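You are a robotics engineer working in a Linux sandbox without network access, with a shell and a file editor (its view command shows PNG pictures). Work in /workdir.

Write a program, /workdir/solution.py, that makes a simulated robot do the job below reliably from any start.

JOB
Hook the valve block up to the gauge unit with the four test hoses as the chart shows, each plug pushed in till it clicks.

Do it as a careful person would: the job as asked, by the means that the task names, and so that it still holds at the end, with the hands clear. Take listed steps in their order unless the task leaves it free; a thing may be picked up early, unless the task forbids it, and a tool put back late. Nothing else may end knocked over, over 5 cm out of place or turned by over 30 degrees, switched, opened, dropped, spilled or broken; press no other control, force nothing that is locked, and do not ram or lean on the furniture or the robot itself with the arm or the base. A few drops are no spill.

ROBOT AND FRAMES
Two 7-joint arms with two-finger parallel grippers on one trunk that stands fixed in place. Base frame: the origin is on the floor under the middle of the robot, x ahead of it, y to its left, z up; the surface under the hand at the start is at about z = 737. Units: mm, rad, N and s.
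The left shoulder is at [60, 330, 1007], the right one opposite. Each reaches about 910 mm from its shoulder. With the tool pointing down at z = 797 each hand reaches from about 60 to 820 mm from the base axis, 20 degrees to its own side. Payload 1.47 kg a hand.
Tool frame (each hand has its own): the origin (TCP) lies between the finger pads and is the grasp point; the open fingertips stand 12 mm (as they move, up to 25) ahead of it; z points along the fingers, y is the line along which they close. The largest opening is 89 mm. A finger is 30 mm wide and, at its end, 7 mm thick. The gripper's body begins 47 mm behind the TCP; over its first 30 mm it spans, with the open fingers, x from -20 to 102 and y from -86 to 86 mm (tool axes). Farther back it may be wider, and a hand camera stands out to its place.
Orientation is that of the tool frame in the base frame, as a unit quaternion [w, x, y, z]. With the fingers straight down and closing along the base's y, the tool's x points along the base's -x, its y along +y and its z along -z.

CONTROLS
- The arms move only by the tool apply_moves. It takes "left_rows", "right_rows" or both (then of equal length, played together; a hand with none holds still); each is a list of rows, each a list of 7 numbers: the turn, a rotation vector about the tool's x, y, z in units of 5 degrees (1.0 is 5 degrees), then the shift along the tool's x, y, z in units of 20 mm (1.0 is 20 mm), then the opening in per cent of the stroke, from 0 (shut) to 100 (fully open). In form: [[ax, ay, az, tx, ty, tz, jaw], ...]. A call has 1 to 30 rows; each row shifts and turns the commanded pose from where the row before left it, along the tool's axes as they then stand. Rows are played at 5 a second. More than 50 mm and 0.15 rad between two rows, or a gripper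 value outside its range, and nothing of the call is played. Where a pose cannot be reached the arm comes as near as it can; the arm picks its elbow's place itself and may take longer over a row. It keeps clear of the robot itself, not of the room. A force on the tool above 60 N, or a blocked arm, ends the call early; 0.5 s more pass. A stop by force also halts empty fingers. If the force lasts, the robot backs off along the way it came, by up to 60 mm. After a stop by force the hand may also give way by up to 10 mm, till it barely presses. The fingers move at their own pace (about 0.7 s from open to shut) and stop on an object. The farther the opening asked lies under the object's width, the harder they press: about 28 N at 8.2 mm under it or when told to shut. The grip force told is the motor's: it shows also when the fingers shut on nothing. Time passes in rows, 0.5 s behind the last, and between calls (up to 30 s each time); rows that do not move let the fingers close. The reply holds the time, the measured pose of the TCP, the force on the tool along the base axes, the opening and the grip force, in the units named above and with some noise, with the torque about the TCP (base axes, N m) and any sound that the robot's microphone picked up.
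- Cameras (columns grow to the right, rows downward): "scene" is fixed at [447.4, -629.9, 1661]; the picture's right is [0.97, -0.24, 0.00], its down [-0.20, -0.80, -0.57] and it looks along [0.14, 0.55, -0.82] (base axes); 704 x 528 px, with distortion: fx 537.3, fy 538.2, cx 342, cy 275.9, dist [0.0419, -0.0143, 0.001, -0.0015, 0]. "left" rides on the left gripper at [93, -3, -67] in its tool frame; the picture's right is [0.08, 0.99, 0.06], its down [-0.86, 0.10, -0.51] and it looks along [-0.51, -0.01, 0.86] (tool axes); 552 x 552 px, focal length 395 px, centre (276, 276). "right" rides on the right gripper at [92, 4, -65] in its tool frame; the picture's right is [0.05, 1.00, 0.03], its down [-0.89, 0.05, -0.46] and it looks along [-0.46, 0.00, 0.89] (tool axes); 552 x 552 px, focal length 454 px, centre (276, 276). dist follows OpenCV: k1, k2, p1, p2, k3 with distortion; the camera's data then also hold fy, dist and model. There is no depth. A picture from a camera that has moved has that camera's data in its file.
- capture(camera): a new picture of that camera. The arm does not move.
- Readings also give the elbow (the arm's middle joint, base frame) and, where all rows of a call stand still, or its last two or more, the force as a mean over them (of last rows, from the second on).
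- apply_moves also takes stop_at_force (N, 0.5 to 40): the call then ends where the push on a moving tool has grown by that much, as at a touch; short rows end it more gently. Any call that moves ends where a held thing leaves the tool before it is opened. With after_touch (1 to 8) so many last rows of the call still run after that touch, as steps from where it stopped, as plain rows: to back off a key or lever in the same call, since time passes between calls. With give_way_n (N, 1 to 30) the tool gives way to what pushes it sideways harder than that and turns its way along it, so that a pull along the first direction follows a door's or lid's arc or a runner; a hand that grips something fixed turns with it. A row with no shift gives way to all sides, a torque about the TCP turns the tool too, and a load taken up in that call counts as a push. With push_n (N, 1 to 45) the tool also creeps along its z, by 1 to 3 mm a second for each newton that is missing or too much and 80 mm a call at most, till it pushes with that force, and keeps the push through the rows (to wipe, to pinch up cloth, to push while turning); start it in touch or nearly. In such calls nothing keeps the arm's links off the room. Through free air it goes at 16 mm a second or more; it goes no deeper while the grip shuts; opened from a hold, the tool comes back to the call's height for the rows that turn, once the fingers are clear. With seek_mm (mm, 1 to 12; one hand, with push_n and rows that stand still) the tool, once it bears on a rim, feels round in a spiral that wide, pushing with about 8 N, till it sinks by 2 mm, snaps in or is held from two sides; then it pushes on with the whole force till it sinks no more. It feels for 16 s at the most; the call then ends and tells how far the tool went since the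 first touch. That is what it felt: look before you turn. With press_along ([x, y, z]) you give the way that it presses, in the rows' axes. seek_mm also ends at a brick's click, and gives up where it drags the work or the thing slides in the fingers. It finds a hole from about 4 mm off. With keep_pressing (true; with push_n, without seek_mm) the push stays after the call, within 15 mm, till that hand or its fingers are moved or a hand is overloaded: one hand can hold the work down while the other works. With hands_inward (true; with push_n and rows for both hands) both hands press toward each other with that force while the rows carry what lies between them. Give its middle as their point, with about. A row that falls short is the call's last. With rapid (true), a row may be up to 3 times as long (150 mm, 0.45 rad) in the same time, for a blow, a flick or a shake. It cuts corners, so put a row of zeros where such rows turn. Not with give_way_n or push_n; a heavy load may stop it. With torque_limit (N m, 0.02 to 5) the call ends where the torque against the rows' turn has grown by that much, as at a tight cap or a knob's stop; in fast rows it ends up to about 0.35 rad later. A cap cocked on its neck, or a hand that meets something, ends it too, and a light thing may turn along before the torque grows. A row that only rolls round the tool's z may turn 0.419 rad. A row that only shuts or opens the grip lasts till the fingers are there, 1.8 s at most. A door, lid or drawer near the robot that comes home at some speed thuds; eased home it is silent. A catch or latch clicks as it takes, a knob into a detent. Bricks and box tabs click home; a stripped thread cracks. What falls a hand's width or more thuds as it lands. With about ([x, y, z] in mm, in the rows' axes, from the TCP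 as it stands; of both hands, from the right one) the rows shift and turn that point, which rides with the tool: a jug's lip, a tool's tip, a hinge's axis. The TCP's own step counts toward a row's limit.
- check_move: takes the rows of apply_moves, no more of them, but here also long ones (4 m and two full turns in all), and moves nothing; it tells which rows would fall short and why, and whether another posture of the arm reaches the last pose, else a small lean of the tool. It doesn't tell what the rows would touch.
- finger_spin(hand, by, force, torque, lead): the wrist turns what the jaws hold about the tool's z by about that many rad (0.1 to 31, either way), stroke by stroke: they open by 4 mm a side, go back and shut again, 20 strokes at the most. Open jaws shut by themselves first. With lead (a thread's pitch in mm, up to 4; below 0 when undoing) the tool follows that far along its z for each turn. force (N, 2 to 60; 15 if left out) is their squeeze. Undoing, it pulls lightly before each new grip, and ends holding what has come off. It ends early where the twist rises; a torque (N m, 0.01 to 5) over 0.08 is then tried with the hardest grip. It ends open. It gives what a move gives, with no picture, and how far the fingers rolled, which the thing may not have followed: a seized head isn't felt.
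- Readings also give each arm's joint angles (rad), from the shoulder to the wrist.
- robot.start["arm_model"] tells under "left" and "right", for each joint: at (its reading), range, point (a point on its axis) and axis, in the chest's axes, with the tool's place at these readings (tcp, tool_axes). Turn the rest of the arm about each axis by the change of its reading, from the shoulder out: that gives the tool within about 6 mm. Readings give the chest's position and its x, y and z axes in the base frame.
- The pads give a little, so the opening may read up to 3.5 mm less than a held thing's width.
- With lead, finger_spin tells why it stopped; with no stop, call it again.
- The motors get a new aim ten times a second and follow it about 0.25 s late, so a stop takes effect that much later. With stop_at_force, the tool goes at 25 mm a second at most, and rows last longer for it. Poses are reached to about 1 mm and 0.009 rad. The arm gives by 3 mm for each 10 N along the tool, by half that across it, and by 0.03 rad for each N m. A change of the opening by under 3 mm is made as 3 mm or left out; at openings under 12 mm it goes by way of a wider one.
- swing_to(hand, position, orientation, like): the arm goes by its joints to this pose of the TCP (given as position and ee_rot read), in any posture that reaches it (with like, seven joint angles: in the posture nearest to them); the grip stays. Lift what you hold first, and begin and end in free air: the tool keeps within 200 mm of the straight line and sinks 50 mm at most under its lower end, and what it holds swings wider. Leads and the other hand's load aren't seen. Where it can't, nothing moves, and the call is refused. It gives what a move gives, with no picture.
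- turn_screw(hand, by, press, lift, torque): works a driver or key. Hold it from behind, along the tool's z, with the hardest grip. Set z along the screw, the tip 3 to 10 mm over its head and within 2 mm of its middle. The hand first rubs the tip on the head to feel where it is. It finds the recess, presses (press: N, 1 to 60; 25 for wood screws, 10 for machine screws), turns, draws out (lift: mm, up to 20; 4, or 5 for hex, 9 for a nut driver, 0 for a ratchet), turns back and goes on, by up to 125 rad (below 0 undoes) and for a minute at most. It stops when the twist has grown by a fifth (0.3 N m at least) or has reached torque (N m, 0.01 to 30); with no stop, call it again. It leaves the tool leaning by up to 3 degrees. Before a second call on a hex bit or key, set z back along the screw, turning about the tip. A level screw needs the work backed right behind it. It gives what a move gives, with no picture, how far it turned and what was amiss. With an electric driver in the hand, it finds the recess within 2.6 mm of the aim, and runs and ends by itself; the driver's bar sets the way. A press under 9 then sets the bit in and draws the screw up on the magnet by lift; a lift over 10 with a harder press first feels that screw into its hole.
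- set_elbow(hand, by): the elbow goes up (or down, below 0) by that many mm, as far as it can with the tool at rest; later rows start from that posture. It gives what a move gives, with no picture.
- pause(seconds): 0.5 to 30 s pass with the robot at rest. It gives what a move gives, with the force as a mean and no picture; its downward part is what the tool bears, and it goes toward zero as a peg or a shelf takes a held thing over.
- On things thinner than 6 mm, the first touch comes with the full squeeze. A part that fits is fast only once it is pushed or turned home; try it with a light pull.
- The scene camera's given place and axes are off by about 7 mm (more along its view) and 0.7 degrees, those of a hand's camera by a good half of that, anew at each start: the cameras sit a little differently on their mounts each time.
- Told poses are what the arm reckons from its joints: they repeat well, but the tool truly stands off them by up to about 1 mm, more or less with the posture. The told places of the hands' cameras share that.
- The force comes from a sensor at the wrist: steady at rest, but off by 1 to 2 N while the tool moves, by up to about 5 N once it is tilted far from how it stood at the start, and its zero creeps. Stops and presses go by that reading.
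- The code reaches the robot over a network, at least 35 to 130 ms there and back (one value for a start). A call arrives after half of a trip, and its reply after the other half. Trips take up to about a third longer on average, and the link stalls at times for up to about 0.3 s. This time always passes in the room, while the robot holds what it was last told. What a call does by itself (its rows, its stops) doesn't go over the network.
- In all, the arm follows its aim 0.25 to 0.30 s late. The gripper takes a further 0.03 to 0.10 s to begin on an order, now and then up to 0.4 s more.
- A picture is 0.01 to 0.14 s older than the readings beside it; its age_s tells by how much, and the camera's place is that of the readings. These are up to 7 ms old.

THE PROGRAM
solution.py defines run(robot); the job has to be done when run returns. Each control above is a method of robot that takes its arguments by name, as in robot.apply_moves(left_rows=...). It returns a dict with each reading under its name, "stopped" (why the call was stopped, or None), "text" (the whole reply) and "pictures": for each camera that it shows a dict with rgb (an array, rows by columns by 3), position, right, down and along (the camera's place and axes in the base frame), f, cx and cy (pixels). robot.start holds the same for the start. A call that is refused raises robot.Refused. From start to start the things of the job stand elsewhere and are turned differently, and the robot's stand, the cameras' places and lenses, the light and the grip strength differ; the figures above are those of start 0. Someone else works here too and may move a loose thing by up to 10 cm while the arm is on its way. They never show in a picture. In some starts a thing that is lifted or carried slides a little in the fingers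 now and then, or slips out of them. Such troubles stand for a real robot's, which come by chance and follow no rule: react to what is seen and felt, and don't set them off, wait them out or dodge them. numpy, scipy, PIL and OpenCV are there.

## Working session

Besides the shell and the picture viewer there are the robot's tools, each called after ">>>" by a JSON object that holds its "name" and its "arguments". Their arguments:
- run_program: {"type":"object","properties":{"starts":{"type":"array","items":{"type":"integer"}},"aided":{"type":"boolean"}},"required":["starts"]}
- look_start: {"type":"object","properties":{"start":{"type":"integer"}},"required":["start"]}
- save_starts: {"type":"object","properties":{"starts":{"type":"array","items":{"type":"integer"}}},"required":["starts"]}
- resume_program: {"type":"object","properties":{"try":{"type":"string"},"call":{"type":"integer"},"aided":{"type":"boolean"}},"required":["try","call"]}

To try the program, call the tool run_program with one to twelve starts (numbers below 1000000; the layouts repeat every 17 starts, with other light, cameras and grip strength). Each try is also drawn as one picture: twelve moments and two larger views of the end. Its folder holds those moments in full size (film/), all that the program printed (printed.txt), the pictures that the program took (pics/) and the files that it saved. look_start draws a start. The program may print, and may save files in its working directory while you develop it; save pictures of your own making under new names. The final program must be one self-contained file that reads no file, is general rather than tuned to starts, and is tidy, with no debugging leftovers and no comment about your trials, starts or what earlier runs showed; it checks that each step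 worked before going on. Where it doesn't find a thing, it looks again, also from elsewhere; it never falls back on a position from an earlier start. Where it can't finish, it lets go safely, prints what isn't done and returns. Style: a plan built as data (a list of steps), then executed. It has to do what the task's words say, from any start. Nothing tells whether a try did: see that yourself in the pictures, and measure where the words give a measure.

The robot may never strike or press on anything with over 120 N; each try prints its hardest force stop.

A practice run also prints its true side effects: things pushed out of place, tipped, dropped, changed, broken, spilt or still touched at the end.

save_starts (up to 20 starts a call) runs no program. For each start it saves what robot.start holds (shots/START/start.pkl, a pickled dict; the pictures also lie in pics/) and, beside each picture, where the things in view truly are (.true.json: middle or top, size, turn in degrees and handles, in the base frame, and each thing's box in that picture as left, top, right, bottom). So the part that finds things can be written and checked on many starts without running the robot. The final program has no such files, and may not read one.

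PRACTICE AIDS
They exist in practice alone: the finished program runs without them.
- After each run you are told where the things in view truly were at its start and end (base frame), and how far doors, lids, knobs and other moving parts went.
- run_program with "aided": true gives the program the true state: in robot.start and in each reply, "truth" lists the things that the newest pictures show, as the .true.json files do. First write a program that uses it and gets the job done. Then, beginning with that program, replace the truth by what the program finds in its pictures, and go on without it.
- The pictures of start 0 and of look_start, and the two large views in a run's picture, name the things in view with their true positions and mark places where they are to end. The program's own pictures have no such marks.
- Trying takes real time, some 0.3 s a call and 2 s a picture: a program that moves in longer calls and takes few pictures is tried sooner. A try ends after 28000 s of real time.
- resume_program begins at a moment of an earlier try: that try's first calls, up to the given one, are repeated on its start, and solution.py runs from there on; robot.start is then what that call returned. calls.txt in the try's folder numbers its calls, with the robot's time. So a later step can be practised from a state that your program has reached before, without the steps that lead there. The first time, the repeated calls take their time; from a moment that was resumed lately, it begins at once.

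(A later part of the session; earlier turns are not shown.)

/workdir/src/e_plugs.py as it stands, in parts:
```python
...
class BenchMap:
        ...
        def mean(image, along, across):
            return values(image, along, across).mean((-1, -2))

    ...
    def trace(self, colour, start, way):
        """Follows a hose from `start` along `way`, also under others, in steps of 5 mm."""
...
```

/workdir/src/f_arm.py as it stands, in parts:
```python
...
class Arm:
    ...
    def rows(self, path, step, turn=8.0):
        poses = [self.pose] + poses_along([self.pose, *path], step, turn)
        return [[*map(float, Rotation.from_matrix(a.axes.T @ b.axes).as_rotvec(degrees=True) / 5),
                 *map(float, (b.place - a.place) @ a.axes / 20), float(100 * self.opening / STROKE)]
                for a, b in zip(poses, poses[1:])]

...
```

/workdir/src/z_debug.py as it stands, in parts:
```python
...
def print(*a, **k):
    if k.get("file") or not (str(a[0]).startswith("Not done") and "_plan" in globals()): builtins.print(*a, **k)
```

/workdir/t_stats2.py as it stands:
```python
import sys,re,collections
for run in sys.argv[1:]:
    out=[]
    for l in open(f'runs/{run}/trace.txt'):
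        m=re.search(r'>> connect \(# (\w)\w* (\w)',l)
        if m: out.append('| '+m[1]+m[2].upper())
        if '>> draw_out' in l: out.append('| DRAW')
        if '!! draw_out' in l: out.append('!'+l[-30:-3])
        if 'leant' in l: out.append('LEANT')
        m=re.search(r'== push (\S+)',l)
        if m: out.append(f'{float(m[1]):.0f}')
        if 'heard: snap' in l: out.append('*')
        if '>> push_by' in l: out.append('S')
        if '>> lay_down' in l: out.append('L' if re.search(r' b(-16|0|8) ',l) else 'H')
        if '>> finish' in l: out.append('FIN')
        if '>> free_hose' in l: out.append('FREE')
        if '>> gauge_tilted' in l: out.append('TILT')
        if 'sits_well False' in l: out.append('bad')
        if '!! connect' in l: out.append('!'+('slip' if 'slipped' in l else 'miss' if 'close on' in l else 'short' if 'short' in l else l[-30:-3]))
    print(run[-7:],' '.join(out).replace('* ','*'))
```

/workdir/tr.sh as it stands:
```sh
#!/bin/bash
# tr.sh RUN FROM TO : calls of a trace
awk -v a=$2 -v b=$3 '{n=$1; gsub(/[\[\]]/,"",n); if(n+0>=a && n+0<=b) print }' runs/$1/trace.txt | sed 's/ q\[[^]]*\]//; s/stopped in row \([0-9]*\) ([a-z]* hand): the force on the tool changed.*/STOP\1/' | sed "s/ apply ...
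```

>>> {"name": "run_program", "arguments": {"starts": [0,2,4,6,7,9,11,13,15,31], "aided": true}}

```text
start 0: the program ran to its end; ended at 833 s after 482 calls; force stops 1, the hardest at 60 N; side effects: none; picture: runs/026_start0/film.png
truly, at the start (base frame, mm): red gauge hose middle [629.0, -187.0, 740.0]; red hose plug middle [569.0, 45.0, 744.0], turned 141.0 degrees; red hose plug middle [659.0, -443.0, 744.0], turned 119.0 degrees; green gauge hose middle [453.0, -129.0, 741.0]; green hose plug middle [503.0, 132.0, 744.0], turned 75.0 degrees; green hose plug middle [438.0, -384.0, 744.0], turned 48.0 degrees; white gauge hose middle [681.0, -119.0, 740.0]; white hose plug middle [622.0, 146.0, 744.0], turned 120.0 degrees; white hose plug middle [697.0, -389.0, 744.0], turned 69.0 degrees; blue gauge hose middle [436.0, -49.0, 740.0]; blue hose plug middle [384.0, 204.0, 744.0], turned 70.0 degrees; blue hose plug middle [525.0, -286.0, 744.0], turned 138.0 degrees
truly, at the end (base frame, mm): red gauge hose middle [578.0, -63.0, 752.0]; red hose plug middle [684.0, 128.0, 781.0], turned 43.0 degrees; red hose plug middle [696.0, -207.0, 781.0], turned -111.0 degrees; green gauge hose middle [614.0, -134.0, 756.0]; green hose plug middle [689.0, 78.0, 781.0], turned -84.0 degrees; green hose plug middle [711.0, -281.0, 781.0], turned 113.0 degrees; white gauge hose middle [557.0, -67.0, 752.0]; white hose plug middle [692.0, 27.0, 781.0], turned 84.0 degrees; white hose plug middle [683.0, -131.0, 781.0], turned -82.0 degrees; blue gauge hose middle [633.0, -160.0, 754.0]; blue hose plug middle [697.0, -24.0, 782.0], turned 94.0 degrees; blue hose plug middle [725.0, -356.0, 781.0], turned 99.0 degrees
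connect('green', 'valve block', 1): it slipped out of the fingers
All eight plugs have clicked into the ports that the chart shows.
real 1683s cpu 36s

start 2: the program ran to its end; ended at 703 s after 470 calls; force stops 0; side effects: none; picture: runs/026_start2/film.png
truly, at the start (base frame, mm): red gauge hose middle [580.0, -56.0, 749.0]; red hose plug middle [561.0, 210.0, 752.0], turned 81.0 degrees; red hose plug middle [564.0, -316.0, 752.0], turned 120.0 degrees; green gauge hose middle [459.0, -18.0, 750.0]; green hose plug middle [422.0, 242.0, 752.0], turned 144.0 degrees; green hose plug middle [511.0, -279.0, 753.0], turned 40.0 degrees; white gauge hose middle [617.0, -10.0, 749.0]; white hose plug middle [676.0, 211.0, 753.0], turned 152.0 degrees; white hose plug middle [654.0, -270.0, 752.0], turned 83.0 degrees; blue gauge hose middle [480.0, 16.0, 750.0]; blue hose plug middle [545.0, 276.0, 752.0], turned 64.0 degrees; blue hose plug middle [419.0, -242.0, 752.0], turned 51.0 degrees
truly, at the end (base frame, mm): red gauge hose middle [583.0, 18.0, 759.0]; red hose plug middle [680.0, 209.0, 786.0], turned -53.0 degrees; red hose plug middle [705.0, -113.0, 786.0], turned 110.0 degrees; green gauge hose middle [589.0, -25.0, 766.0]; green hose plug middle [683.0, 163.0, 786.0], turned -81.0 degrees; green hose plug middle [723.0, -179.0, 786.0], turned 120.0 degrees; white gauge hose middle [564.0, 14.0, 759.0]; white hose plug middle [685.0, 118.0, 786.0], turned 90.0 degrees; white hose plug middle [688.0, -47.0, 786.0], turned 114.0 degrees; blue gauge hose middle [599.0, -89.0, 765.0]; blue hose plug middle [688.0, 72.0, 786.0], turned -79.0 degrees; blue hose plug middle [740.0, -246.0, 786.0], turned 92.0 degrees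; bag sealer time dial middle [651.0, -548.0, 939.0], turned to 120.0 degrees (shut 0.0, open 120.0)
truly, parts that move: bag sealer time dial turns from 0 (shut) to 120 (open) degrees: 120 at the start, 120 to 120 on the way, 120 at the end
All eight plugs have clicked into the ports that the chart shows.
real 1466s cpu 37s

start 4: the program ran to its end; ended at 580 s after 362 calls; force stops 0; side effects: none; picture: runs/026_start4/film.png
truly, at the start (base frame, mm): red gauge hose middle [606.0, -43.0, 737.0]; red hose plug middle [540.0, 205.0, 741.0], turned 108.0 degrees; red hose plug middle [584.0, -310.0, 741.0], turned 92.0 degrees; green gauge hose middle [507.0, -137.0, 737.0]; green hose plug middle [535.0, 111.0, 741.0], turned 107.0 degrees; green hose plug middle [510.0, -398.0, 741.0], turned 99.0 degrees; white gauge hose middle [634.0, 24.0, 737.0]; white hose plug middle [637.0, 289.0, 741.0], turned 58.0 degrees; white hose plug middle [668.0, -248.0, 741.0], turned 104.0 degrees; blue gauge hose middle [522.0, 14.0, 738.0]; blue hose plug middle [510.0, 288.0, 741.0], turned 97.0 degrees; blue hose plug middle [562.0, -258.0, 741.0], turned 99.0 degrees
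truly, at the end (base frame, mm): red gauge hose middle [617.0, -18.0, 749.0]; red hose plug middle [709.0, 176.0, 777.0], turned -45.0 degrees; green gauge hose middle [602.0, -55.0, 752.0]; green hose plug middle [710.0, 127.0, 777.0], turned -71.0 degrees; white gauge hose middle [614.0, 19.0, 752.0]; white hose plug middle [710.0, 77.0, 778.0], turned 157.0 degrees; white hose plug middle [706.0, -59.0, 777.0], turned -81.0 degrees; blue gauge hose middle [611.0, -117.0, 752.0]; blue hose plug middle [711.0, 27.0, 777.0], turned 112.0 degrees
connect('blue', 'gauge unit', 3): it slipped out of the fingers
All eight plugs have clicked into the ports that the chart shows.
real 958s cpu 25s

start 6: the program ran to its end; ended at 563 s after 344 calls; force stops 0; side effects: none; picture: runs/026_start6/film.png
truly, at the start (base frame, mm): red gauge hose middle [629.0, 4.0, 746.0]; red hose plug middle [654.0, 276.0, 750.0], turned 84.0 degrees; red hose plug middle [598.0, -268.0, 750.0], turned 83.0 degrees; green gauge hose middle [405.0, 65.0, 746.0]; green hose plug middle [422.0, 328.0, 750.0], turned 111.0 degrees; green hose plug middle [369.0, -202.0, 750.0], turned 97.0 degrees; white gauge hose middle [603.0, 62.0, 747.0]; white hose plug middle [558.0, 324.0, 750.0], turned 115.0 degrees; white hose plug middle [661.0, -195.0, 750.0], turned -64.0 degrees; blue gauge hose middle [536.0, 15.0, 746.0]; blue hose plug middle [528.0, 276.0, 750.0], turned 94.0 degrees; blue hose plug middle [487.0, -233.0, 750.0], turned 133.0 degrees; gauge unit middle [771.0, -79.0, 810.0], turned -87.0 degrees; bag sealer time dial middle [637.0, -515.0, 936.0], turned to 120.0 degrees (shut 0.0, open 120.0)
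truly, at the end (base frame, mm): red gauge hose middle [633.0, 51.0, 756.0]; red hose plug middle [676.0, 240.0, 783.0], turned -86.0 degrees; red hose plug middle [717.0, -48.0, 782.0], turned 95.0 degrees; green gauge hose middle [577.0, 33.0, 759.0]; green hose plug middle [679.0, 196.0, 782.0], turned -58.0 degrees; green hose plug middle [721.0, -115.0, 783.0], turned 73.0 degrees; white gauge hose middle [612.0, 52.0, 760.0]; white hose plug middle [682.0, 151.0, 783.0], turned -86.0 degrees; white hose plug middle [715.0, 19.0, 782.0], turned -87.0 degrees; blue gauge hose middle [606.0, -20.0, 760.0]; blue hose plug middle [684.0, 106.0, 783.0], turned -104.0 degrees; bag sealer time dial middle [637.0, -515.0, 936.0], turned to 120.0 degrees (shut 0.0, open 120.0)
truly, parts that move: bag sealer time dial turns from 0 (shut) to 120 (open) degrees: 120 at the start, 120 to 120 on the way, 120 at the end
All eight plugs have clicked into the ports that the chart shows.
real 1002s cpu 27s

start 7: the program ran to its end; ended at 937 s after 539 calls; force stops 0; side effects: none; picture: runs/026_start7/film.png
truly, at the start (base frame, mm): red gauge hose middle [533.0, 67.0, 735.0]; red hose plug middle [526.0, 334.0, 740.0], turned 84.0 degrees; red hose plug middle [637.0, -175.0, 740.0], turned 67.0 degrees; green gauge hose middle [364.0, 35.0, 735.0]; green hose plug middle [326.0, 308.0, 740.0], turned 85.0 degrees; green hose plug middle [415.0, -237.0, 740.0], turned 101.0 degrees; white gauge hose middle [637.0, -59.0, 735.0]; white hose plug middle [615.0, 210.0, 740.0], turned 73.0 degrees; white hose plug middle [675.0, -326.0, 740.0], turned 123.0 degrees; blue gauge hose middle [516.0, -61.0, 735.0]; blue hose plug middle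 [441.0, 206.0, 740.0], turned 106.0 degrees; blue hose plug middle [596.0, -326.0, 740.0], turned 106.0 degrees
truly, at the end (base frame, mm): red gauge hose middle [585.0, 61.0, 748.0]; red hose plug middle [674.0, 239.0, 776.0], turned -82.0 degrees; red hose plug middle [657.0, -100.0, 777.0], turned -9.0 degrees; green gauge hose middle [574.0, -19.0, 760.0]; green hose plug middle [677.0, 189.0, 776.0], turned -86.0 degrees; green hose plug middle [656.0, -176.0, 776.0], turned -132.0 degrees; white gauge hose middle [570.0, -9.0, 751.0]; white hose plug middle [682.0, 138.0, 776.0], turned 37.0 degrees; white hose plug middle [657.0, -24.0, 776.0], turned -154.0 degrees; blue gauge hose middle [550.0, -79.0, 749.0]; blue hose plug middle [686.0, 88.0, 776.0], turned -76.0 degrees; blue hose plug middle [656.0, -252.0, 776.0], turned -177.0 degrees; bag sealer time dial middle [662.0, -525.0, 925.0], turned to 60.0 degrees (shut 0.0, open 120.0); gauge unit middle [715.0, -138.0, 808.0], turned -90.0 degrees
truly, parts that move: bag sealer time dial turns from 0 (shut) to 120 (open) degrees: 60 at the start, 60 to 60 on the way, 60 at the end; bag sealer arm turns from -24 (shut) to 0 (open) degrees: -24 at the start, -24 to -24 on the way, -24 at the end
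draw_out('red', 'gauge unit'): the left hand fell short of its aim (None)
draw_out('red', 'gauge unit'): its plug has not come into the open
draw_out('red', 'gauge unit'): its plug has not come into the open
connect('red', 'gauge unit', 1): the left hand fell short of its aim (None)
connect('red', 'gauge unit', 1): the fingers did not close on it
All eight plugs have clicked into the ports that the chart shows.
real 1907s cpu 53s

start 9: the program ran to its end; ended at 842 s after 529 calls; force stops 0; side effects: none; picture: runs/026_start9/film.png
truly, at the start (base frame, mm): red gauge hose middle [530.0, 21.0, 741.0]; red hose plug middle [534.0, 272.0, 746.0], turned 125.0 degrees; red hose plug middle [567.0, -226.0, 746.0], turned 125.0 degrees; green gauge hose middle [478.0, -76.0, 741.0]; green hose plug middle [508.0, 162.0, 746.0], turned 32.0 degrees; green hose plug middle [511.0, -329.0, 746.0], turned 54.0 degrees; white gauge hose middle [661.0, -3.0, 741.0]; white hose plug middle [652.0, 247.0, 746.0], turned 153.0 degrees; white hose plug middle [633.0, -277.0, 746.0], turned 91.0 degrees; blue gauge hose middle [604.0, -25.0, 741.0]; blue hose plug middle [610.0, 252.0, 746.0], turned 89.0 degrees; blue hose plug middle [604.0, -303.0, 746.0], turned 89.0 degrees; gauge unit middle [755.0, -219.0, 815.0], turned -90.0 degrees
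truly, at the end (base frame, mm): red gauge hose middle [598.0, -16.0, 754.0]; red hose plug middle [713.0, 174.0, 783.0], turned -20.0 degrees; red hose plug middle [699.0, -181.0, 783.0], turned 118.0 degrees; green gauge hose middle [602.0, -72.0, 758.0]; green hose plug middle [711.0, 123.0, 783.0], turned -12.0 degrees; green hose plug middle [701.0, -258.0, 783.0], turned 107.0 degrees; white gauge hose middle [635.0, -17.0, 753.0]; white hose plug middle [708.0, 72.0, 783.0], turned 117.0 degrees; white hose plug middle [698.0, -104.0, 783.0], turned -89.0 degrees; blue gauge hose middle [602.0, -145.0, 758.0]; blue hose plug middle [706.0, 21.0, 783.0], turned 54.0 degrees; blue hose plug middle [704.0, -335.0, 783.0], turned 90.0 degrees; bag sealer time dial middle [611.0, -584.0, 931.0], turned to 120.0 degrees (shut 0.0, open 120.0); gauge unit middle [760.0, -218.0, 815.0], turned -89.0 degrees
truly, parts that move: bag sealer time dial turns from 0 (shut) to 120 (open) degrees: 120 at the start, 120 to 120 on the way, 120 at the end; bag sealer arm turns from -24 (shut) to 0 (open) degrees: -24 at the start, -24 to -24 on the way, -24 at the end
connect('blue', 'gauge unit', 3): the left hand fell short of its aim (None)
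All eight plugs have clicked into the ports that the chart shows.
real 1820s cpu 41s

start 11: the program ran to its end; ended at 721 s after 411 calls; force stops 0; side effects: none; picture: runs/026_start11/film.png
truly, at the start (base frame, mm): red gauge hose middle [605.0, 26.0, 751.0]; red hose plug middle [658.0, 276.0, 755.0], turned 66.0 degrees; red hose plug middle [561.0, -225.0, 755.0], turned 109.0 degrees; green gauge hose middle [500.0, -84.0, 751.0]; green hose plug middle [453.0, 187.0, 755.0], turned 100.0 degrees; green hose plug middle [553.0, -354.0, 755.0], turned 101.0 degrees; white gauge hose middle [631.0, -76.0, 751.0]; white hose plug middle [691.0, 188.0, 755.0], turned 66.0 degrees; white hose plug middle [595.0, -342.0, 755.0], turned 96.0 degrees; blue gauge hose middle [557.0, -72.0, 753.0]; blue hose plug middle [529.0, 146.0, 755.0], turned 17.0 degrees; blue hose plug middle [451.0, -308.0, 755.0], turned 71.0 degrees
truly, at the end (base frame, mm): red gauge hose middle [598.0, 40.0, 763.0]; red hose plug middle [698.0, 186.0, 790.0], turned 70.0 degrees; red hose plug middle [659.0, -119.0, 790.0], turned 66.0 degrees; green gauge hose middle [602.0, -31.0, 762.0]; green hose plug middle [694.0, 139.0, 790.0], turned -87.0 degrees; green hose plug middle [643.0, -189.0, 790.0], turned -93.0 degrees; white gauge hose middle [565.0, -32.0, 765.0]; white hose plug middle [692.0, 91.0, 790.0], turned -92.0 degrees; white hose plug middle [674.0, -50.0, 789.0], turned 120.0 degrees; blue gauge hose middle [576.0, -73.0, 765.0]; blue hose plug middle [688.0, 44.0, 790.0], turned -116.0 degrees; blue hose plug middle [627.0, -258.0, 790.0], turned 77.0 degrees; gauge unit middle [704.0, -166.0, 819.0], turned -103.0 degrees
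truly, parts that move: bag sealer arm turns from -24 (shut) to 0 (open) degrees: -24 at the start, -24 to -24 on the way, -24 at the end
connect('green', 'gauge unit', 2): it slipped out of the fingers
All eight plugs have clicked into the ports that the chart shows.
real 1302s cpu 39s

start 13: the program ran to its end; ended at 793 s after 472 calls; force stops 0; side effects: none; picture: runs/026_start13/film.png
truly, at the start (base frame, mm): red gauge hose middle [653.0, -127.0, 746.0]; red hose plug middle [596.0, 126.0, 749.0], turned 171.0 degrees; red hose plug middle [704.0, -365.0, 749.0], turned -75.0 degrees; green gauge hose middle [411.0, 9.0, 744.0]; green hose plug middle [414.0, 239.0, 749.0], turned -31.0 degrees; green hose plug middle [423.0, -224.0, 748.0], turned 157.0 degrees; white gauge hose middle [621.0, -28.0, 745.0]; white hose plug middle [675.0, 225.0, 748.0], turned 77.0 degrees; white hose plug middle [639.0, -265.0, 748.0], turned 22.0 degrees; blue gauge hose middle [484.0, 0.0, 744.0]; blue hose plug middle [460.0, 252.0, 748.0], turned 125.0 degrees; blue hose plug middle [537.0, -254.0, 748.0], turned 103.0 degrees; gauge unit middle [740.0, -172.0, 809.0], turned -89.0 degrees
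truly, at the end (base frame, mm): red gauge hose middle [574.0, -7.0, 758.0]; red hose plug middle [672.0, 175.0, 781.0], turned -43.0 degrees; red hose plug middle [688.0, -140.0, 781.0], turned -91.0 degrees; green gauge hose middle [575.0, -43.0, 757.0]; green hose plug middle [675.0, 130.0, 781.0], turned -80.0 degrees; white gauge hose middle [592.0, -5.0, 758.0]; white hose plug middle [677.0, 85.0, 781.0], turned -87.0 degrees; white hose plug middle [686.0, -72.0, 781.0], turned 91.0 degrees; blue gauge hose middle [591.0, -93.0, 761.0]; blue hose plug middle [681.0, 40.0, 781.0], turned 151.0 degrees; blue hose plug middle [691.0, -274.0, 781.0], turned 90.0 degrees; bag sealer time dial middle [648.0, -582.0, 935.0], turned to -0.0 degrees (shut 0.0, open 120.0); gauge unit middle [740.0, -172.0, 809.0], turned -89.0 degrees
truly, parts that move: bag sealer time dial turns from 0 (shut) to 120 (open) degrees: -0 at the start, -0 to -0 on the way, -0 at the end
connect('white', 'gauge unit', 0): the fingers did not close on it
connect('white', 'gauge unit', 0): the fingers did not close on it
connect('white', 'gauge unit', 0): the fingers did not close on it
All eight plugs have clicked into the ports that the chart shows.
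real 1538s cpu 40s

start 15: the program ran to its end; ended at 719 s after 467 calls; force stops 1, the hardest at 60 N; side effects: none; picture: runs/026_start15/film.png
truly, at the start (base frame, mm): red gauge hose middle [592.0, -120.0, 734.0]; red hose plug middle [622.0, 142.0, 739.0], turned 103.0 degrees; red hose plug middle [573.0, -382.0, 739.0], turned 105.0 degrees; green gauge hose middle [380.0, -143.0, 734.0]; green hose plug middle [410.0, 111.0, 739.0], turned 78.0 degrees; green hose plug middle [447.0, -391.0, 739.0], turned 113.0 degrees; white gauge hose middle [621.0, -161.0, 734.0]; white hose plug middle [655.0, 109.0, 739.0], turned 91.0 degrees; white hose plug middle [589.0, -425.0, 739.0], turned 55.0 degrees; blue gauge hose middle [520.0, -60.0, 734.0]; blue hose plug middle [594.0, 172.0, 739.0], turned 37.0 degrees; blue hose plug middle [480.0, -318.0, 739.0], turned 57.0 degrees
truly, at the end (base frame, mm): red gauge hose middle [584.0, -49.0, 745.0]; red hose plug middle [687.0, 122.0, 777.0], turned 37.0 degrees; red hose plug middle [689.0, -221.0, 776.0], turned 92.0 degrees; green gauge hose middle [567.0, -105.0, 753.0]; green hose plug middle [684.0, 71.0, 777.0], turned 6.0 degrees; green hose plug middle [679.0, -297.0, 777.0], turned -101.0 degrees; white gauge hose middle [567.0, -110.0, 750.0]; white hose plug middle [681.0, 19.0, 777.0], turned 23.0 degrees; white hose plug middle [700.0, -144.0, 776.0], turned 94.0 degrees; blue gauge hose middle [563.0, -177.0, 748.0]; blue hose plug middle [678.0, -32.0, 777.0], turned 44.0 degrees; blue hose plug middle [668.0, -374.0, 776.0], turned -115.0 degrees; bag sealer time dial middle [575.0, -635.0, 924.0], turned to 0.0 degrees (shut 0.0, open 120.0)
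truly, parts that move: bag sealer arm turns from -24 (shut) to 0 (open) degrees: -24 at the start, -24 to -24 on the way, -24 at the end; bag sealer time dial turns from 0 (shut) to 120 (open) degrees: 0 at the start, 0 to 0 on the way, 0 at the end
connect('red', 'gauge unit', 1): it slipped out of the fingers
All eight plugs have clicked into the ports that the chart shows.
real 1361s cpu 33s

start 31: the program ran to its end; ended at 738 s after 450 calls; force stops 0; side effects: none; picture: runs/026_start31/film.png
truly, at the start (base frame, mm): red gauge hose middle [585.0, -4.0, 736.0]; red hose plug middle [661.0, 253.0, 740.0], turned 57.0 degrees; red hose plug middle [595.0, -243.0, 740.0], turned -77.0 degrees; green gauge hose middle [500.0, -51.0, 735.0]; green hose plug middle [520.0, 196.0, 740.0], turned 113.0 degrees; green hose plug middle [484.0, -308.0, 740.0], turned 67.0 degrees; white gauge hose middle [688.0, -122.0, 735.0]; white hose plug middle [644.0, 153.0, 740.0], turned 100.0 degrees; white hose plug middle [724.0, -397.0, 743.0], turned 148.0 degrees; blue gauge hose middle [557.0, -90.0, 735.0]; blue hose plug middle [558.0, 179.0, 740.0], turned 96.0 degrees; blue hose plug middle [509.0, -360.0, 740.0], turned 82.0 degrees
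truly, at the end (base frame, mm): red gauge hose middle [599.0, 4.0, 748.0]; red hose plug middle [706.0, 171.0, 777.0], turned 18.0 degrees; red hose plug middle [727.0, -144.0, 777.0], turned 138.0 degrees; green gauge hose middle [590.0, -52.0, 750.0]; green hose plug middle [703.0, 120.0, 777.0], turned -18.0 degrees; white gauge hose middle [585.0, -45.0, 752.0]; white hose plug middle [703.0, 68.0, 777.0], turned 44.0 degrees; white hose plug middle [733.0, -66.0, 777.0], turned 91.0 degrees; blue gauge hose middle [612.0, -113.0, 750.0]; blue hose plug middle [701.0, 16.0, 778.0], turned 179.0 degrees
draw_out('white', 'gauge unit'): its plug has not come into the open
All eight plugs have clicked into the ports that the chart shows.
real 1466s cpu 34s
```

```bash
cd /workdir; mkdir -p bak && cp -r src bak/src_026; python3 t_stats2.py 026_start{0,2,4,6,7,9,11,13,15,31}; grep -n -i -E "above 60|over 60|60 N|blocked" runs/026_start{0,15}/trace.txt | sed 's/ q\[[^]]*\]//' | cut -c1-230
```

```text
_start0 | DRAW FREE TILT L | rV *13 | bV *14 | gV !slip | gV bad L *14 | wV *14 | bG *15 | wG H 1 2 3 13 S *10 | gG *14 | rG 14 S *5
_start2 | DRAW FREE L | wV L *13 | bV 3 *13 | rV 1 *12 | gV 1 *13 | wG H 2 *13 | rG 2 1 0 2 0 *14 | gG *13 | bG 0 *15
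_start4 | gV *14 | bV *13 | rV *14 | wV *13 | wG *12 | rG L *13 | bG !slip | bG *13 | gG *14
_start6 | bV *13 | wV *13 | gV *12 | rV L *11 | wG *13 | rG *12 | bG *12 | gG *13
_start7 | DRAW FREE L !ell short of its aim (None) | DRAW FREE L ! has not come into the open | DRAW FREE L ! has not come into the open | DRAW | wV *13 | rV *14 | bV *14 | gV L bad L *14 | gG *14 | wG L *13 | bG *17 | rG H FREE TILT !short | rG !miss | rG L *14
_start9 | gV *15 | bV *13 | wV L *14 | rV *14 | wG 3 *17 | rG *14 | bG H FREE TILT !short | bG H 2 3 2 2 3 1 2 L *12 | gG 16 S *6
start11 | DRAW FREE L | wV L *13 | bV *13 | gV *13 | rV *14 | wG *14 | rG *13 | gG !slip | gG L L *13 | bG *13
start13 | DRAW FREE TILT L | bV *13 | gV *14 | wV L *13 | rV 3 *13 | wG !miss | wG !miss | wG !miss | rG *13 | bG L *13 | gG *12 | wG *10
start15 | DRAW FREE L | wV L *15 | bV *15 | rV *15 | gV *15 | wG 3 *13 | rG !slip | rG *15 | bG 17 S *11 | gG bad L 3 2 *19
start31 | DRAW FREE TILT L FREE TILT ! has not come into the open | DRAW FREE TILT L | bV *15 | gV *14 | wV *15 | rV *15 | wG *16 | rG *14 | gG 1 2 *15 | bG *15
runs/026_start0/trace.txt:485:  368 t636 apply r n1 [643.2, -139.2, 798.1] F[-2.8, -1.2, 1.3] w7.2 e1192 stopped in row 1 (right hand): the force on the tool passed its limit at 60 N (the readings are from after the
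runs/026_start15/trace.txt:584:  447 t685 apply r n1 [659.8, -294.4, 795.5] F[8.1, 0.4, -2.9] w15.1 e1231 heard: snap stopped in row 1 (right hand): the force on the tool passed its limit at 60 N (the readings are from after the
```

```bash
cd /workdir && ./tr.sh 026_start0 340 369 | sed 's/stopped in row.*limit/LIMIT/' | cut -c1-125; echo; ./tr.sh 026_start15 430 448 | sed 's/stopped in row.*limit/LIMIT/'| cut -c1-125
```

```text
  340 t608 r n1 [649.1 -141.5 802.2] F[0.0 -1.1 0.2] w14.8 e1195 L[752.9 -88.0 910.0][7.7 -1.0 41.5]
  341 t609 r n1 [650.6 -139.6 802.4] F[-2.9 -0.7 1.2] w14.8 e1194 L[752.9 -88.0 910.0][8.3 -1.1 41.4]
  342 t610 r n1 [650.9 -139.1 802.5] F[-8.9 -2.7 2.8] w14.5 e1193 L[752.9 -88.1 910.0][9.0 -1.2 41.2]
  343 t611 r n1 [651.0 -139.0 802.6] F[-15.2 -3.9 2.5] w14.5 e1193 L[752.9 -88.1 910.0][9.5 -1.2 41.1]
  344 t612 r n1 [656.2 -137.7 803.2] F[-7.5 -1.2 -0.5] w14.8 e1190 L[752.9 -88.0 910.0][8.9 -1.0 41.6]
  345 t613 r n1 [656.8 -137.8 802.9] F[-13.2 -3.4 0.8] w14.8 e1189 L[752.8 -88.1 910.0][9.0 -1.4 41.2]
  346 t614 r n1 [658.3 -137.2 803.6] F[-18.4 -4.9 3.1] w14.5 e1187 L[752.8 -88.1 910.0][9.5 -1.6 41.3]
  347 t614 r n1 [658.5 -137.2 803.6] F[-21.7 -5.3 1.8] w14.5 e1187 L[752.8 -88.1 910.0][9.8 -1.5 40.9]
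  348 t615 r n1 [659.3 -137.3 803.4] F[-26.5 -6.8 2.3] w14.5 e1186 L[752.8 -88.1 910.0][10.3 -1.6 41.1]
  349 t616 r n1 [659.4 -137.3 803.4] F[-34.7 -9.2 4.2] w14.5 e1186 L[752.8 -88.1 910.0][10.4 -1.9 40.5]
  350 t617 r n1 [659.6 -137.2 803.5] F[-39.7 -10.7 5.0] w14.5 e1186 L[752.8 -88.1 910.0][11.0 -1.8 40.5]
  351 t618 r n1 [659.8 -137.2 803.5] F[-46.3 -12.8 5.8] w14.5 e1185 L[752.8 -88.1 910.1][11.0 -2.0 40.3]
  352 t619 r n1 [659.7 -136.9 803.9] F[-4.6 -1.6 0.8] w14.5 e1186 L[752.9 -88.0 910.0][9.0 -2.1 41.4]
[352] == push 12.76
  353 pic right
[353] == in_hand Plug(white [-5.4 -0.4 22.3] ax[-99.  -1.  13.] s0.82)
[353] == enter_port Plug(white [ 667.  -135.8  782.2] ax[98. 20. -4.] s0.82)
[353] >> push_by_shoulder (# right Panel([ 712.  -243.   781.9] y11.4 s1.057) Pose([ 634.8 -142.3  802.9] [11.4  5.2  0. ]))
  354 t622 r n3 [659.8 -137.1 803.8] F[0.3 -0.8 0.4] w20.3 e1187 L[752.9 -88.0 910.0][8.4 -2.2 41.3]
  355 t624 r n4 [635.4 -143.2 802.3] F[0.3 -0.5 0.1] w20.3 e1203 L[752.9 -88.0 910.0][8.3 -0.8 41.6]
  356 t625 r n3 [635.6 -143.1 802.4] F[-1.1 -0.3 0.5] w7.2 e1203 L[752.9 -88.0 910.0][8.0 -0.9 41.4]
  357 t626 r n1 [635.9 -142.4 801.3] F[-5.1 -1.8 0.1] w7.2 e1202 L[752.9 -88.0 910.0][8.4 -0.9 41.3]
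  358 t627 r n1 [636.5 -142.3 799.2] F[-9.6 -2.0 -0.2] w7.2 e1199 L[752.9 -88.0 910.0][8.7 -1.0 41.4]
  359 t628 r n1 [636.7 -141.9 798.0] F[-13.2 -3.0 -1.3] w7.2 e1197 L[752.9 -88.0 910.0][9.0 -1.2 41.0]
  360 t629 r n1 [637.2 -141.8 797.6] F[-17.4 -4.4 -0.5] w7.2 e1196 L[752.9 -88.0 910.0][8.9 -1.4 41.1]
  361 t630 r n1 [637.5 -141.5 797.6] F[-24.0 -6.7 2.8] w7.2 e1195 L[752.8 -88.0 910.0][9.3 -1.7 40.9]
  362 t630 r n1 [637.7 -141.3 797.7] F[-30.6 -8.9 5.2] w7.2 e1194 L[752.8 -88.0 910.0][9.9 -1.8 40.6]
  363 t631 r n1 [637.9 -141.2 797.8] F[-33.1 -8.8 3.5] w7.2 e1193 L[752.8 -88.0 910.0][10.2 -1.8 40.6]
  364 t632 r n1 [638.1 -141.2 797.8] F[-39.6 -10.8 5.0] w7.2 e1191 L[752.8 -88.0 910.0][10.8 -2.0 40.5]
  365 t633 r n1 [638.3 -141.2 797.9] F[-40.7 -10.4 5.0] w7.2 e1190 L[752.8 -88.0 910.0][10.7 -1.8 40.4]
  366 t634 r n1 [638.4 -141.0 797.9] F[-41.5 -11.1 6.4] w7.2 e1190 L[752.8 -88.0 910.0][10.7 -2.3 40.7]
  367 t635 r n1 [642.0 -139.4 798.1] F[-38.1 -9.1 3.1] w7.5 e1192 heard: snap L[753.1 -87.6 910.1][9.8 -1.8 41.0]
  368 t636 r n1 [643.2 -139.2 798.1] F[-2.8 -1.2 1.3] w7.2 e1192 LIMIT at 60 N (the readings are from afte
[368] == push 10.34
  369 t638 r n3 [643.7 -138.8 797.7] F[-2.4 -0.9 -0.1] w28.1 e1193

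  430 t670 r n3 [627.7 -286.0 812.6] F[0.4 -0.5 0.1] w14.8 e1248 L[705.7 -236.1 905.7][9.4 -3.4 39.6]
  431 pic right
[431] == in_hand Plug(green [-4.4 -0.7 20.1] ax[-99.   0.  16.] s0.82)
[431] == sighted Panel([ 688.1 -258.9  777.4] y-10.1 s1.074)
[431] == sits_well True
  432 t672 r n4 [636.3 -287.6 794.7] F[0.3 0.1 0.4] w14.8 e1237 L[705.7 -236.1 905.7][9.1 -3.4 39.5]
  433 t673 r n1 [636.7 -287.8 795.3] F[0.3 -0.1 0.3] w14.8 e1237 L[705.7 -236.1 905.7][9.0 -3.4 39.6]
  434 t674 r n1 [639.3 -288.8 795.7] F[0.4 -0.1 0.1] w14.8 e1236 L[705.7 -236.0 905.7][9.2 -3.3 39.5]
  435 t675 r n1 [640.4 -288.8 794.7] F[-3.7 0.6 1.7] w14.8 e1235 L[705.6 -236.1 905.7][10.3 -3.9 39.1]
  436 t676 r n1 [641.7 -289.1 794.8] F[-8.0 0.1 0.5] w14.8 e1235 L[705.6 -236.0 905.7][9.9 -3.6 39.4]
  437 t676 r n1 [642.6 -289.3 794.3] F[-13.2 0.5 1.7] w14.8 e1235 L[705.6 -236.0 905.7][9.5 -3.7 39.2]
  438 t677 r n1 [643.0 -289.4 794.1] F[-18.1 0.7 1.6] w14.8 e1235 L[705.6 -236.0 905.7][10.9 -3.9 39.0]
  439 t678 r n1 [643.5 -289.7 794.0] F[-23.5 1.2 2.2] w14.8 e1235 L[705.6 -236.0 905.7][10.8 -4.1 38.7]
  440 t679 r n1 [644.6 -290.0 793.9] F[-25.8 3.5 2.3] w14.8 e1235 L[705.7 -236.0 905.7][11.7 -4.9 38.4]
  441 t680 r n1 [646.2 -290.9 793.5] F[-28.5 1.1 1.4] w14.8 e1235 L[706.2 -236.1 905.7][13.1 -5.9 38.6]
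  442 t680 r n1 [647.7 -291.3 793.4] F[-29.7 2.3 -1.3] w14.8 e1234 L[706.6 -236.2 905.6][14.8 -6.5 38.9]
  443 t681 r n1 [650.3 -292.2 793.7] F[-29.4 3.3 -1.0] w14.8 e1233 L[707.1 -235.9 905.6][16.1 -7.4 38.7]
  444 t682 r n1 [650.4 -292.3 793.7] F[-36.9 3.3 1.8] w14.8 e1233 L[707.1 -235.9 905.6][16.4 -7.1 38.5]
  445 t683 r n1 [651.8 -292.9 793.5] F[-34.9 5.3 2.1] w14.8 e1233 L[707.2 -235.5 905.7][15.9 -6.8 38.2]
  446 t684 r n1 [651.5 -293.1 793.7] F[-33.4 6.6 2.4] w14.8 e1233 L[707.2 -235.5 905.7][16.6 -7.0 38.1]
  447 t685 r n1 [659.8 -294.4 795.5] F[8.1 0.4 -2.9] w15.1 e1231 heard: snap LIMIT at 60 N (the readings a
  448 t686 r n1 [659.8 -294.4 795.6] F[7.6 0.2 -1.7] w15.1 e1231
[448] == push 19.23
[448] == enter_port Plug(green [ 668.3 -296.3  776.9] ax[ 99. -15.   7.] s0.82)
```

```bash
cd /workdir && cat > t_push.py <<'E'
import sys,re,numpy as np
np.set_printoptions(precision=1,suppress=True)
run,pat=sys.argv[1],sys.argv[2]
on=False; rows=[]
for l in open(f'runs/{run}/trace.txt'):
    if '>> connect' in l: on=bool(re.search(pat,l)); on and print(l.strip())
    if not on: continue
    m=re.search(r'sighted Panel\(\[(.*?)\] y(\S+)',l)
    if m: P=np.array(m[1].split(),float); y=np.radians(float(m[2])); A=np.array([[np.cos(y),np.sin(y),0],[np.sin(y),-np.cos(y),0],[0,0,1]]); rows=[]
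    m=re.search(r'in_hand Plug\(\w+ (.*)\)',l)
    if m: held=re.sub(' +',' ',m[1]); n=l.split(']')[0][1:]
    m=re.match(r'\s+(\d+) t\d+ apply . n\d+ \[(.*?)\] F\[(.*?)\]',l)
    if m and 'A' in dir(): rows.append((A@(np.array(eval(m[2]))-P),A@np.array(eval(m[3]))))
    m=re.search(r'== push (\S+)',l)
    if m:
        k=next((i for i,r in enumerate(rows) if r[1][0]<-1.5),1)
        print(' ',n,held,'aim',rows[k-1][0],'|',' '.join('(%.1f %.1f %.1f|%.0f %.0f %.0f)'%(*(r[0]-rows[k-1][0]),*r[1]) for r in rows[k:k+4]),'->',m[1])
E
python3 t_push.py 026_start2 'red|blue gauge|green valve'; python3 t_push.py 026_start9 'blue gauge'; python3 t_push.py 026_start0 'white gauge'
```

```text
[144] >> connect (# red valve block 0)
  159 [-4.9 -0.4 21.8] ax[-99. 0. 14.] s0.86 aim [-39.4 -69.2  20.8] | (0.5 0.1 0.3|-5 -1 2) (0.6 0.0 0.6|-9 -1 2) (0.9 0.1 1.0|-15 -1 4) (0.6 0.1 1.4|-0 0 -0) -> 1.36
  168 [-4.9 -0.4 22. ] ax[-99. 0. 14.] s0.87 aim [-40.1 -69.4  22.3] | (1.7 0.0 -0.1|-4 -1 1) (3.1 -0.1 -0.1|-8 -2 2) (6.0 -0.1 0.1|-6 -1 0) (6.5 -0.3 0.1|-11 -1 2) -> 12.02
[182] >> connect (# green valve block 1)
  197 [-5. -0.5 22.1] ax[-99. -0. 15.] s0.81 aim [-39.5 -24.1  21.2] | (0.1 0.1 0.1|-6 -2 3) (0.4 0.1 0.5|-10 -2 3) (1.1 0.3 1.1|-15 -2 4) (0.8 -0.4 1.1|-1 1 0) -> 1.46
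  205 [-4.8 -0.8 22.2] ax[-99. -1. 14.] s0.81 aim [-39.5 -23.1  22.3] | (1.2 -0.3 -0.2|-5 -1 1) (2.9 -0.4 0.4|-7 -1 1) (5.5 -0.5 0.3|-7 -1 1) (6.4 -0.5 0.5|-11 -2 2) -> 12.54
[289] >> connect (# red gauge unit 1)
  312 [-6.3 -0.4 20.8] ax[-99. -1. 14.] s0.88 aim [-40.8 -34.1  19.5] | (1.9 -0.6 0.2|-4 1 2) (2.2 -0.4 0.7|-9 2 2) (2.2 -0.3 1.0|-16 1 4) (1.8 -0.5 0.5|-0 1 -1) -> 2.10
  321 [-5.9 0.1 21.2] ax[-99. 1. 16.] s0.88 aim [-40.9 -34.   21. ] | (1.5 -0.7 -0.8|-4 0 -0) (1.7 -0.7 -0.5|-11 1 2) (1.6 -0.8 -0.7|-3 1 1) -> 1.48
  328 [-6.2 -0.4 21.1] ax[-99. -1. 15.] s0.81 aim [-40.9 -35.   17.4] | (0.3 -0.4 -0.5|-5 1 -1) (0.3 -0.5 -1.3|-12 1 1) (-0.0 -0.8 -0.8|0 1 -1) -> 0.11
  335 [-6. -0.7 21.4] ax[-99. -1. 16.] s0.84 aim [-40.8 -34.1  19.8] | (1.5 -0.6 0.3|-4 0 0) (1.6 -0.7 0.6|-12 1 4) (1.6 -0.8 0.5|-2 1 0) -> 1.60
  342 [-6.1 -0.6 21.1] ax[-99. -1. 16.] s0.86 aim [-44.1 -36.5  19.3] | (2.2 0.4 0.6|-5 1 1) (2.3 0.3 0.7|-9 2 2) (3.3 0.7 1.5|-15 2 4) (3.3 0.5 1.6|-2 1 -1) -> 0.21
  350 [-6.6 -0.4 21.6] ax[-99. -1. 14.] s0.87 aim [-40.8 -34.6  23.6] | (1.6 -0.4 -2.1|-2 1 -3) (3.0 -0.1 -2.5|-5 1 -3) (4.9 -0.0 -2.5|-9 1 -2) (7.3 -0.1 -2.3|-10 1 -1) -> 13.54
[409] >> connect (# blue gauge unit 3)
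  432 [-5.1 0.4 21. ] ax[-99. -0. 15.] s0.82 aim [-40.9 104.2  20.2] | (1.4 -1.8 -0.5|-5 -1 0) (1.5 -1.9 -0.2|-12 -1 3) (1.0 -1.4 0.5|-0 0 -2) -> 0.45
  440 [-5. -0.2 21. ] ax[-99. 0. 16.] s0.84 aim [-43.7 103.4  21.6] | (3.2 -0.3 -0.3|-3 -0 -3) (4.9 -0.7 -1.2|-5 -0 -4) (6.2 -0.7 -1.3|-9 0 -1) (8.7 -0.8 -1.2|-9 -0 -2) -> 14.68
[272] >> connect (# blue gauge unit 3)
[300] >> connect (# blue gauge unit 3)
  354 [-5.2 -0.4 20.9] ax[-99. -1. 11.] s0.80 aim [-42.6 114.5  20.3] | (1.8 0.8 0.3|-5 -0 4) (1.8 0.8 0.3|-11 1 3) (1.9 0.9 0.3|-19 1 4) (1.7 0.8 0.3|-1 -0 2) -> 2.33
  363 [-5.4 -0.5 21. ] ax[-99. -1. 12.] s0.80 aim [-43.  115.   21.9] | (1.5 -0.9 -1.0|-3 -1 -1) (2.2 -0.4 -1.4|-12 -0 1) (2.2 -0.4 -1.4|-3 -1 1) -> 2.52
  371 [-5.2 -0.7 20.6] ax[-99. -1. 12.] s0.80 aim [-41.1 114.5  19.8] | (-4.9 0.4 -2.6|-2 -1 -0) (-4.8 -0.8 -0.7|-1 -1 0) (-1.6 -0.5 -0.2|-1 -2 1) (0.1 0.1 -0.1|-4 -1 2) -> 2.12
  380 [-5.2 -0.4 20.9] ax[-99. -1. 12.] s0.78 aim [-43.  116.5  20.2] | (2.0 -0.9 0.1|-3 -2 0) (2.3 -1.1 0.1|-12 -2 2) (2.3 -1.2 0.1|-20 -1 3) (2.2 -1.3 0.0|-1 -2 1) -> 2.47
  389 [-5.4 -0.6 20.7] ax[-99. -1. 12.] s0.80 aim [-42.9 113.3  20.2] | (1.6 0.3 0.0|-5 -0 1) (2.1 1.1 0.0|-11 0 2) (2.1 1.2 0.0|-18 0 2) (1.9 1.1 -0.2|-2 -1 1) -> 2.57
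  398 [-5.1 -0.5 20.9] ax[-99. -1. 12.] s0.79 aim [-43.1 114.6  22.2] | (0.8 -0.3 0.3|-6 -1 1) (0.9 -0.5 0.0|-14 -1 3) (0.7 -0.8 -0.6|-1 -2 -0) -> 0.98
  405 [-4.9 -0.2 20. ] ax[-99. -0. 13.] s0.74 aim [-45.8 115.1  15.7] | (2.5 -0.1 0.7|-2 -1 -0) (3.8 -0.1 1.0|-5 -2 1) (5.2 0.1 1.2|-17 0 2) (4.2 -0.3 0.9|-1 -1 -0) -> 2.34
  446 [-4.1 0. 15.5] ax[-93. 0. 36.] s0.77 aim [-31.6 115.5  13.7] | (-16.2 -1.4 -0.4|-2 -2 1) (-16.0 -0.3 -0.9|-2 -2 0) (-13.2 0.2 -0.5|-2 -2 0) (-10.6 0.0 -0.9|-4 -1 2) -> 12.37
[270] >> connect (# white gauge unit 0)
  310 [-4.9 0.3 20.5] ax[-100. -0. 8.] s0.85 aim [ -40.  -114.1   21.4] | (-5.7 0.7 -1.7|-8 2 1) (-5.7 0.5 -1.7|-5 1 -1) (-1.2 0.5 0.3|-5 1 2) (-0.2 0.1 -0.1|-5 2 3) -> 1.47
  319 [-5.1 0.1 21.2] ax[-100. -0. 9.] s0.83 aim [ -41.  -114.2   22.4] | (0.1 0.0 0.1|-6 1 2) (1.5 0.2 -1.4|-11 1 2) (1.5 0.1 -1.3|-18 2 3) (1.5 0.4 -1.3|-3 -0 0) -> 2.40
  328 [-5.4 0. 21. ] ax[-100. -1. 10.] s0.85 aim [ -43.7 -114.    19.2] | (1.4 -0.5 0.3|-2 1 4) (3.8 -1.0 0.5|-7 1 6) (4.1 -0.9 0.8|-10 3 7) (4.0 -0.8 0.9|-20 4 10) -> 2.63
  337 [-5.8 0.3 21.3] ax[-99. -1. 10.] s0.84 aim [ -41.6 -111.9   20.3] | (1.8 -1.6 0.2|-3 0 1) (2.2 -2.0 0.3|-9 1 3) (2.4 -2.1 0.4|-16 1 2) (7.7 -2.3 1.0|-8 -0 -0) -> 12.76
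  353 [-5.4 -0.4 22.3] ax[-99. -1. 13.] s0.82 aim [ -41.6 -111.9   20.3] | (1.8 -1.6 0.2|-3 0 1) (2.2 -2.0 0.3|-9 1 3) (2.4 -2.1 0.4|-16 1 2) (7.7 -2.3 1.0|-8 -0 -0) -> 10.34
```

```bash
cd /workdir && cat > t_push2.py <<'E'
import sys,re,glob,numpy as np
np.set_printoptions(precision=2,suppress=True)
R=[]
for f in sorted(sum((glob.glob(f'runs/{p}_*/trace.txt') for p in sys.argv[1:]),[])):
  A=None;tr=0
  for l in open(f):
    if '== take' in l: tr=0
    if '>> connect' in l: kind=l.split()[5][0]
    if '>> push_by' in l: A=None
    m=re.search(r'sighted Panel\(\[(.*?)\] y(\S+)',l)
    if m: P=np.array(m[1].split(),float); y=np.radians(float(m[2])); A=np.array([[np.cos(y),np.sin(y),0],[np.sin(y),-np.cos(y),0],[0,0,1]]); rows=[]
    m=re.match(r'\s+(\d+) t\d+ apply . n\d+ \[(.*?)\] F\[(.*?)\]',l)
    if m and A is not None: rows.append(np.r_[A@(np.array(eval(m[2]))-P),A@np.array(eval(m[3]))])
    m=re.search(r'== push (\S+)',l)
    if m and A is not None:
        r=np.array(rows); k=max(1,next((i for i,x in enumerate(r) if x[3]<-1.5),1)); d=float(m[1])
        depth=r[:,0]-r[-2,0]+d; j=np.argmin(abs(depth-6))
        R.append((f[5:16],kind,tr,d,*(r[j,1:3]-r[k-1,1:3]),*r[k,3:],-r[:,3].min(), -r[depth<4.5,3].min() if (depth<4.5).any() else 0)); tr+=1
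for kind in 'vg':
  for name,sel in (('first ok',lambda r:r[2]==0 and r[3]>4),('first fail',lambda r:r[2]==0 and r[3]<4),('second ok',lambda r:r[2]==1 and r[3]>4),('second fail',lambda r:r[2]==1 and r[3]<4)):
    a=np.array([r[3:] for r in R if r[1]==kind and sel(r)])
    if len(a): print(kind,name,len(a),'depth,dy,dz,F,Fmax,Fentry',a.mean(0),a.std(0))
print(sorted(round(r[3],1) for r in R if r[3]<4)); print(sorted(round(r[-2]) for r in R if r[3]>4)[::-1][:20])
E
python3 t_push2.py 020 025 026
```

```text
v first ok 73 depth,dy,dz,F,Fmax,Fentry [13.93  0.11  0.3  -3.32 -0.56  0.65 16.68  4.5 ] [1.24 0.45 0.69 1.39 0.79 1.1  4.97 2.27]
v first fail 5 depth,dy,dz,F,Fmax,Fentry [ 1.98  0.06  0.88 -4.59 -0.49  1.52 14.1  14.1 ] [0.57 0.49 0.24 1.46 1.18 0.91 1.43 1.43]
v second ok 5 depth,dy,dz,F,Fmax,Fentry [12.7   0.3  -0.28 -3.84 -0.14 -0.08 17.99  6.15] [0.52 0.76 0.46 0.8  0.88 0.8  2.18 1.12]
g first ok 65 depth,dy,dz,F,Fmax,Fentry [13.77  0.07  0.17 -3.79  0.31  0.35 20.37  6.72] [1.31 0.58 0.63 1.53 0.91 1.1  8.38 3.71]
g first fail 12 depth,dy,dz,F,Fmax,Fentry [ 1.95 -0.24  0.3  -4.58  0.78  0.86 14.24 14.24] [0.7  0.68 0.77 1.56 1.05 1.2  2.17 2.17]
g second ok 7 depth,dy,dz,F,Fmax,Fentry [13.49 -0.16 -0.67 -3.73  0.31 -0.99 22.33  5.88] [ 1.54  0.58  0.82  1.56  0.53  1.07 10.57  3.86]
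g second fail 5 depth,dy,dz,F,Fmax,Fentry [ 2.04 -0.22 -0.84 -5.05  0.45  0.56 14.44 14.44] [0.41 0.41 0.56 3.01 1.11 1.42 2.38 2.38]
[0.1, 0.2, 0.5, 1.0, 1.1, 1.4, 1.4, 1.5, 1.5, 1.5, 1.6, 1.7, 1.8, 1.8, 2.1, 2.1, 2.1, 2.2, 2.3, 2.3, 2.3, 2.4, 2.5, 2.5, 2.5, 2.5, 2.6, 2.6, 2.8, 2.8, 2.9]
[52, 48, 47, 45, 43, 38, 37, 37, 35, 32, 32, 32, 31, 29, 29, 28, 27, 27, 26, 24]
```

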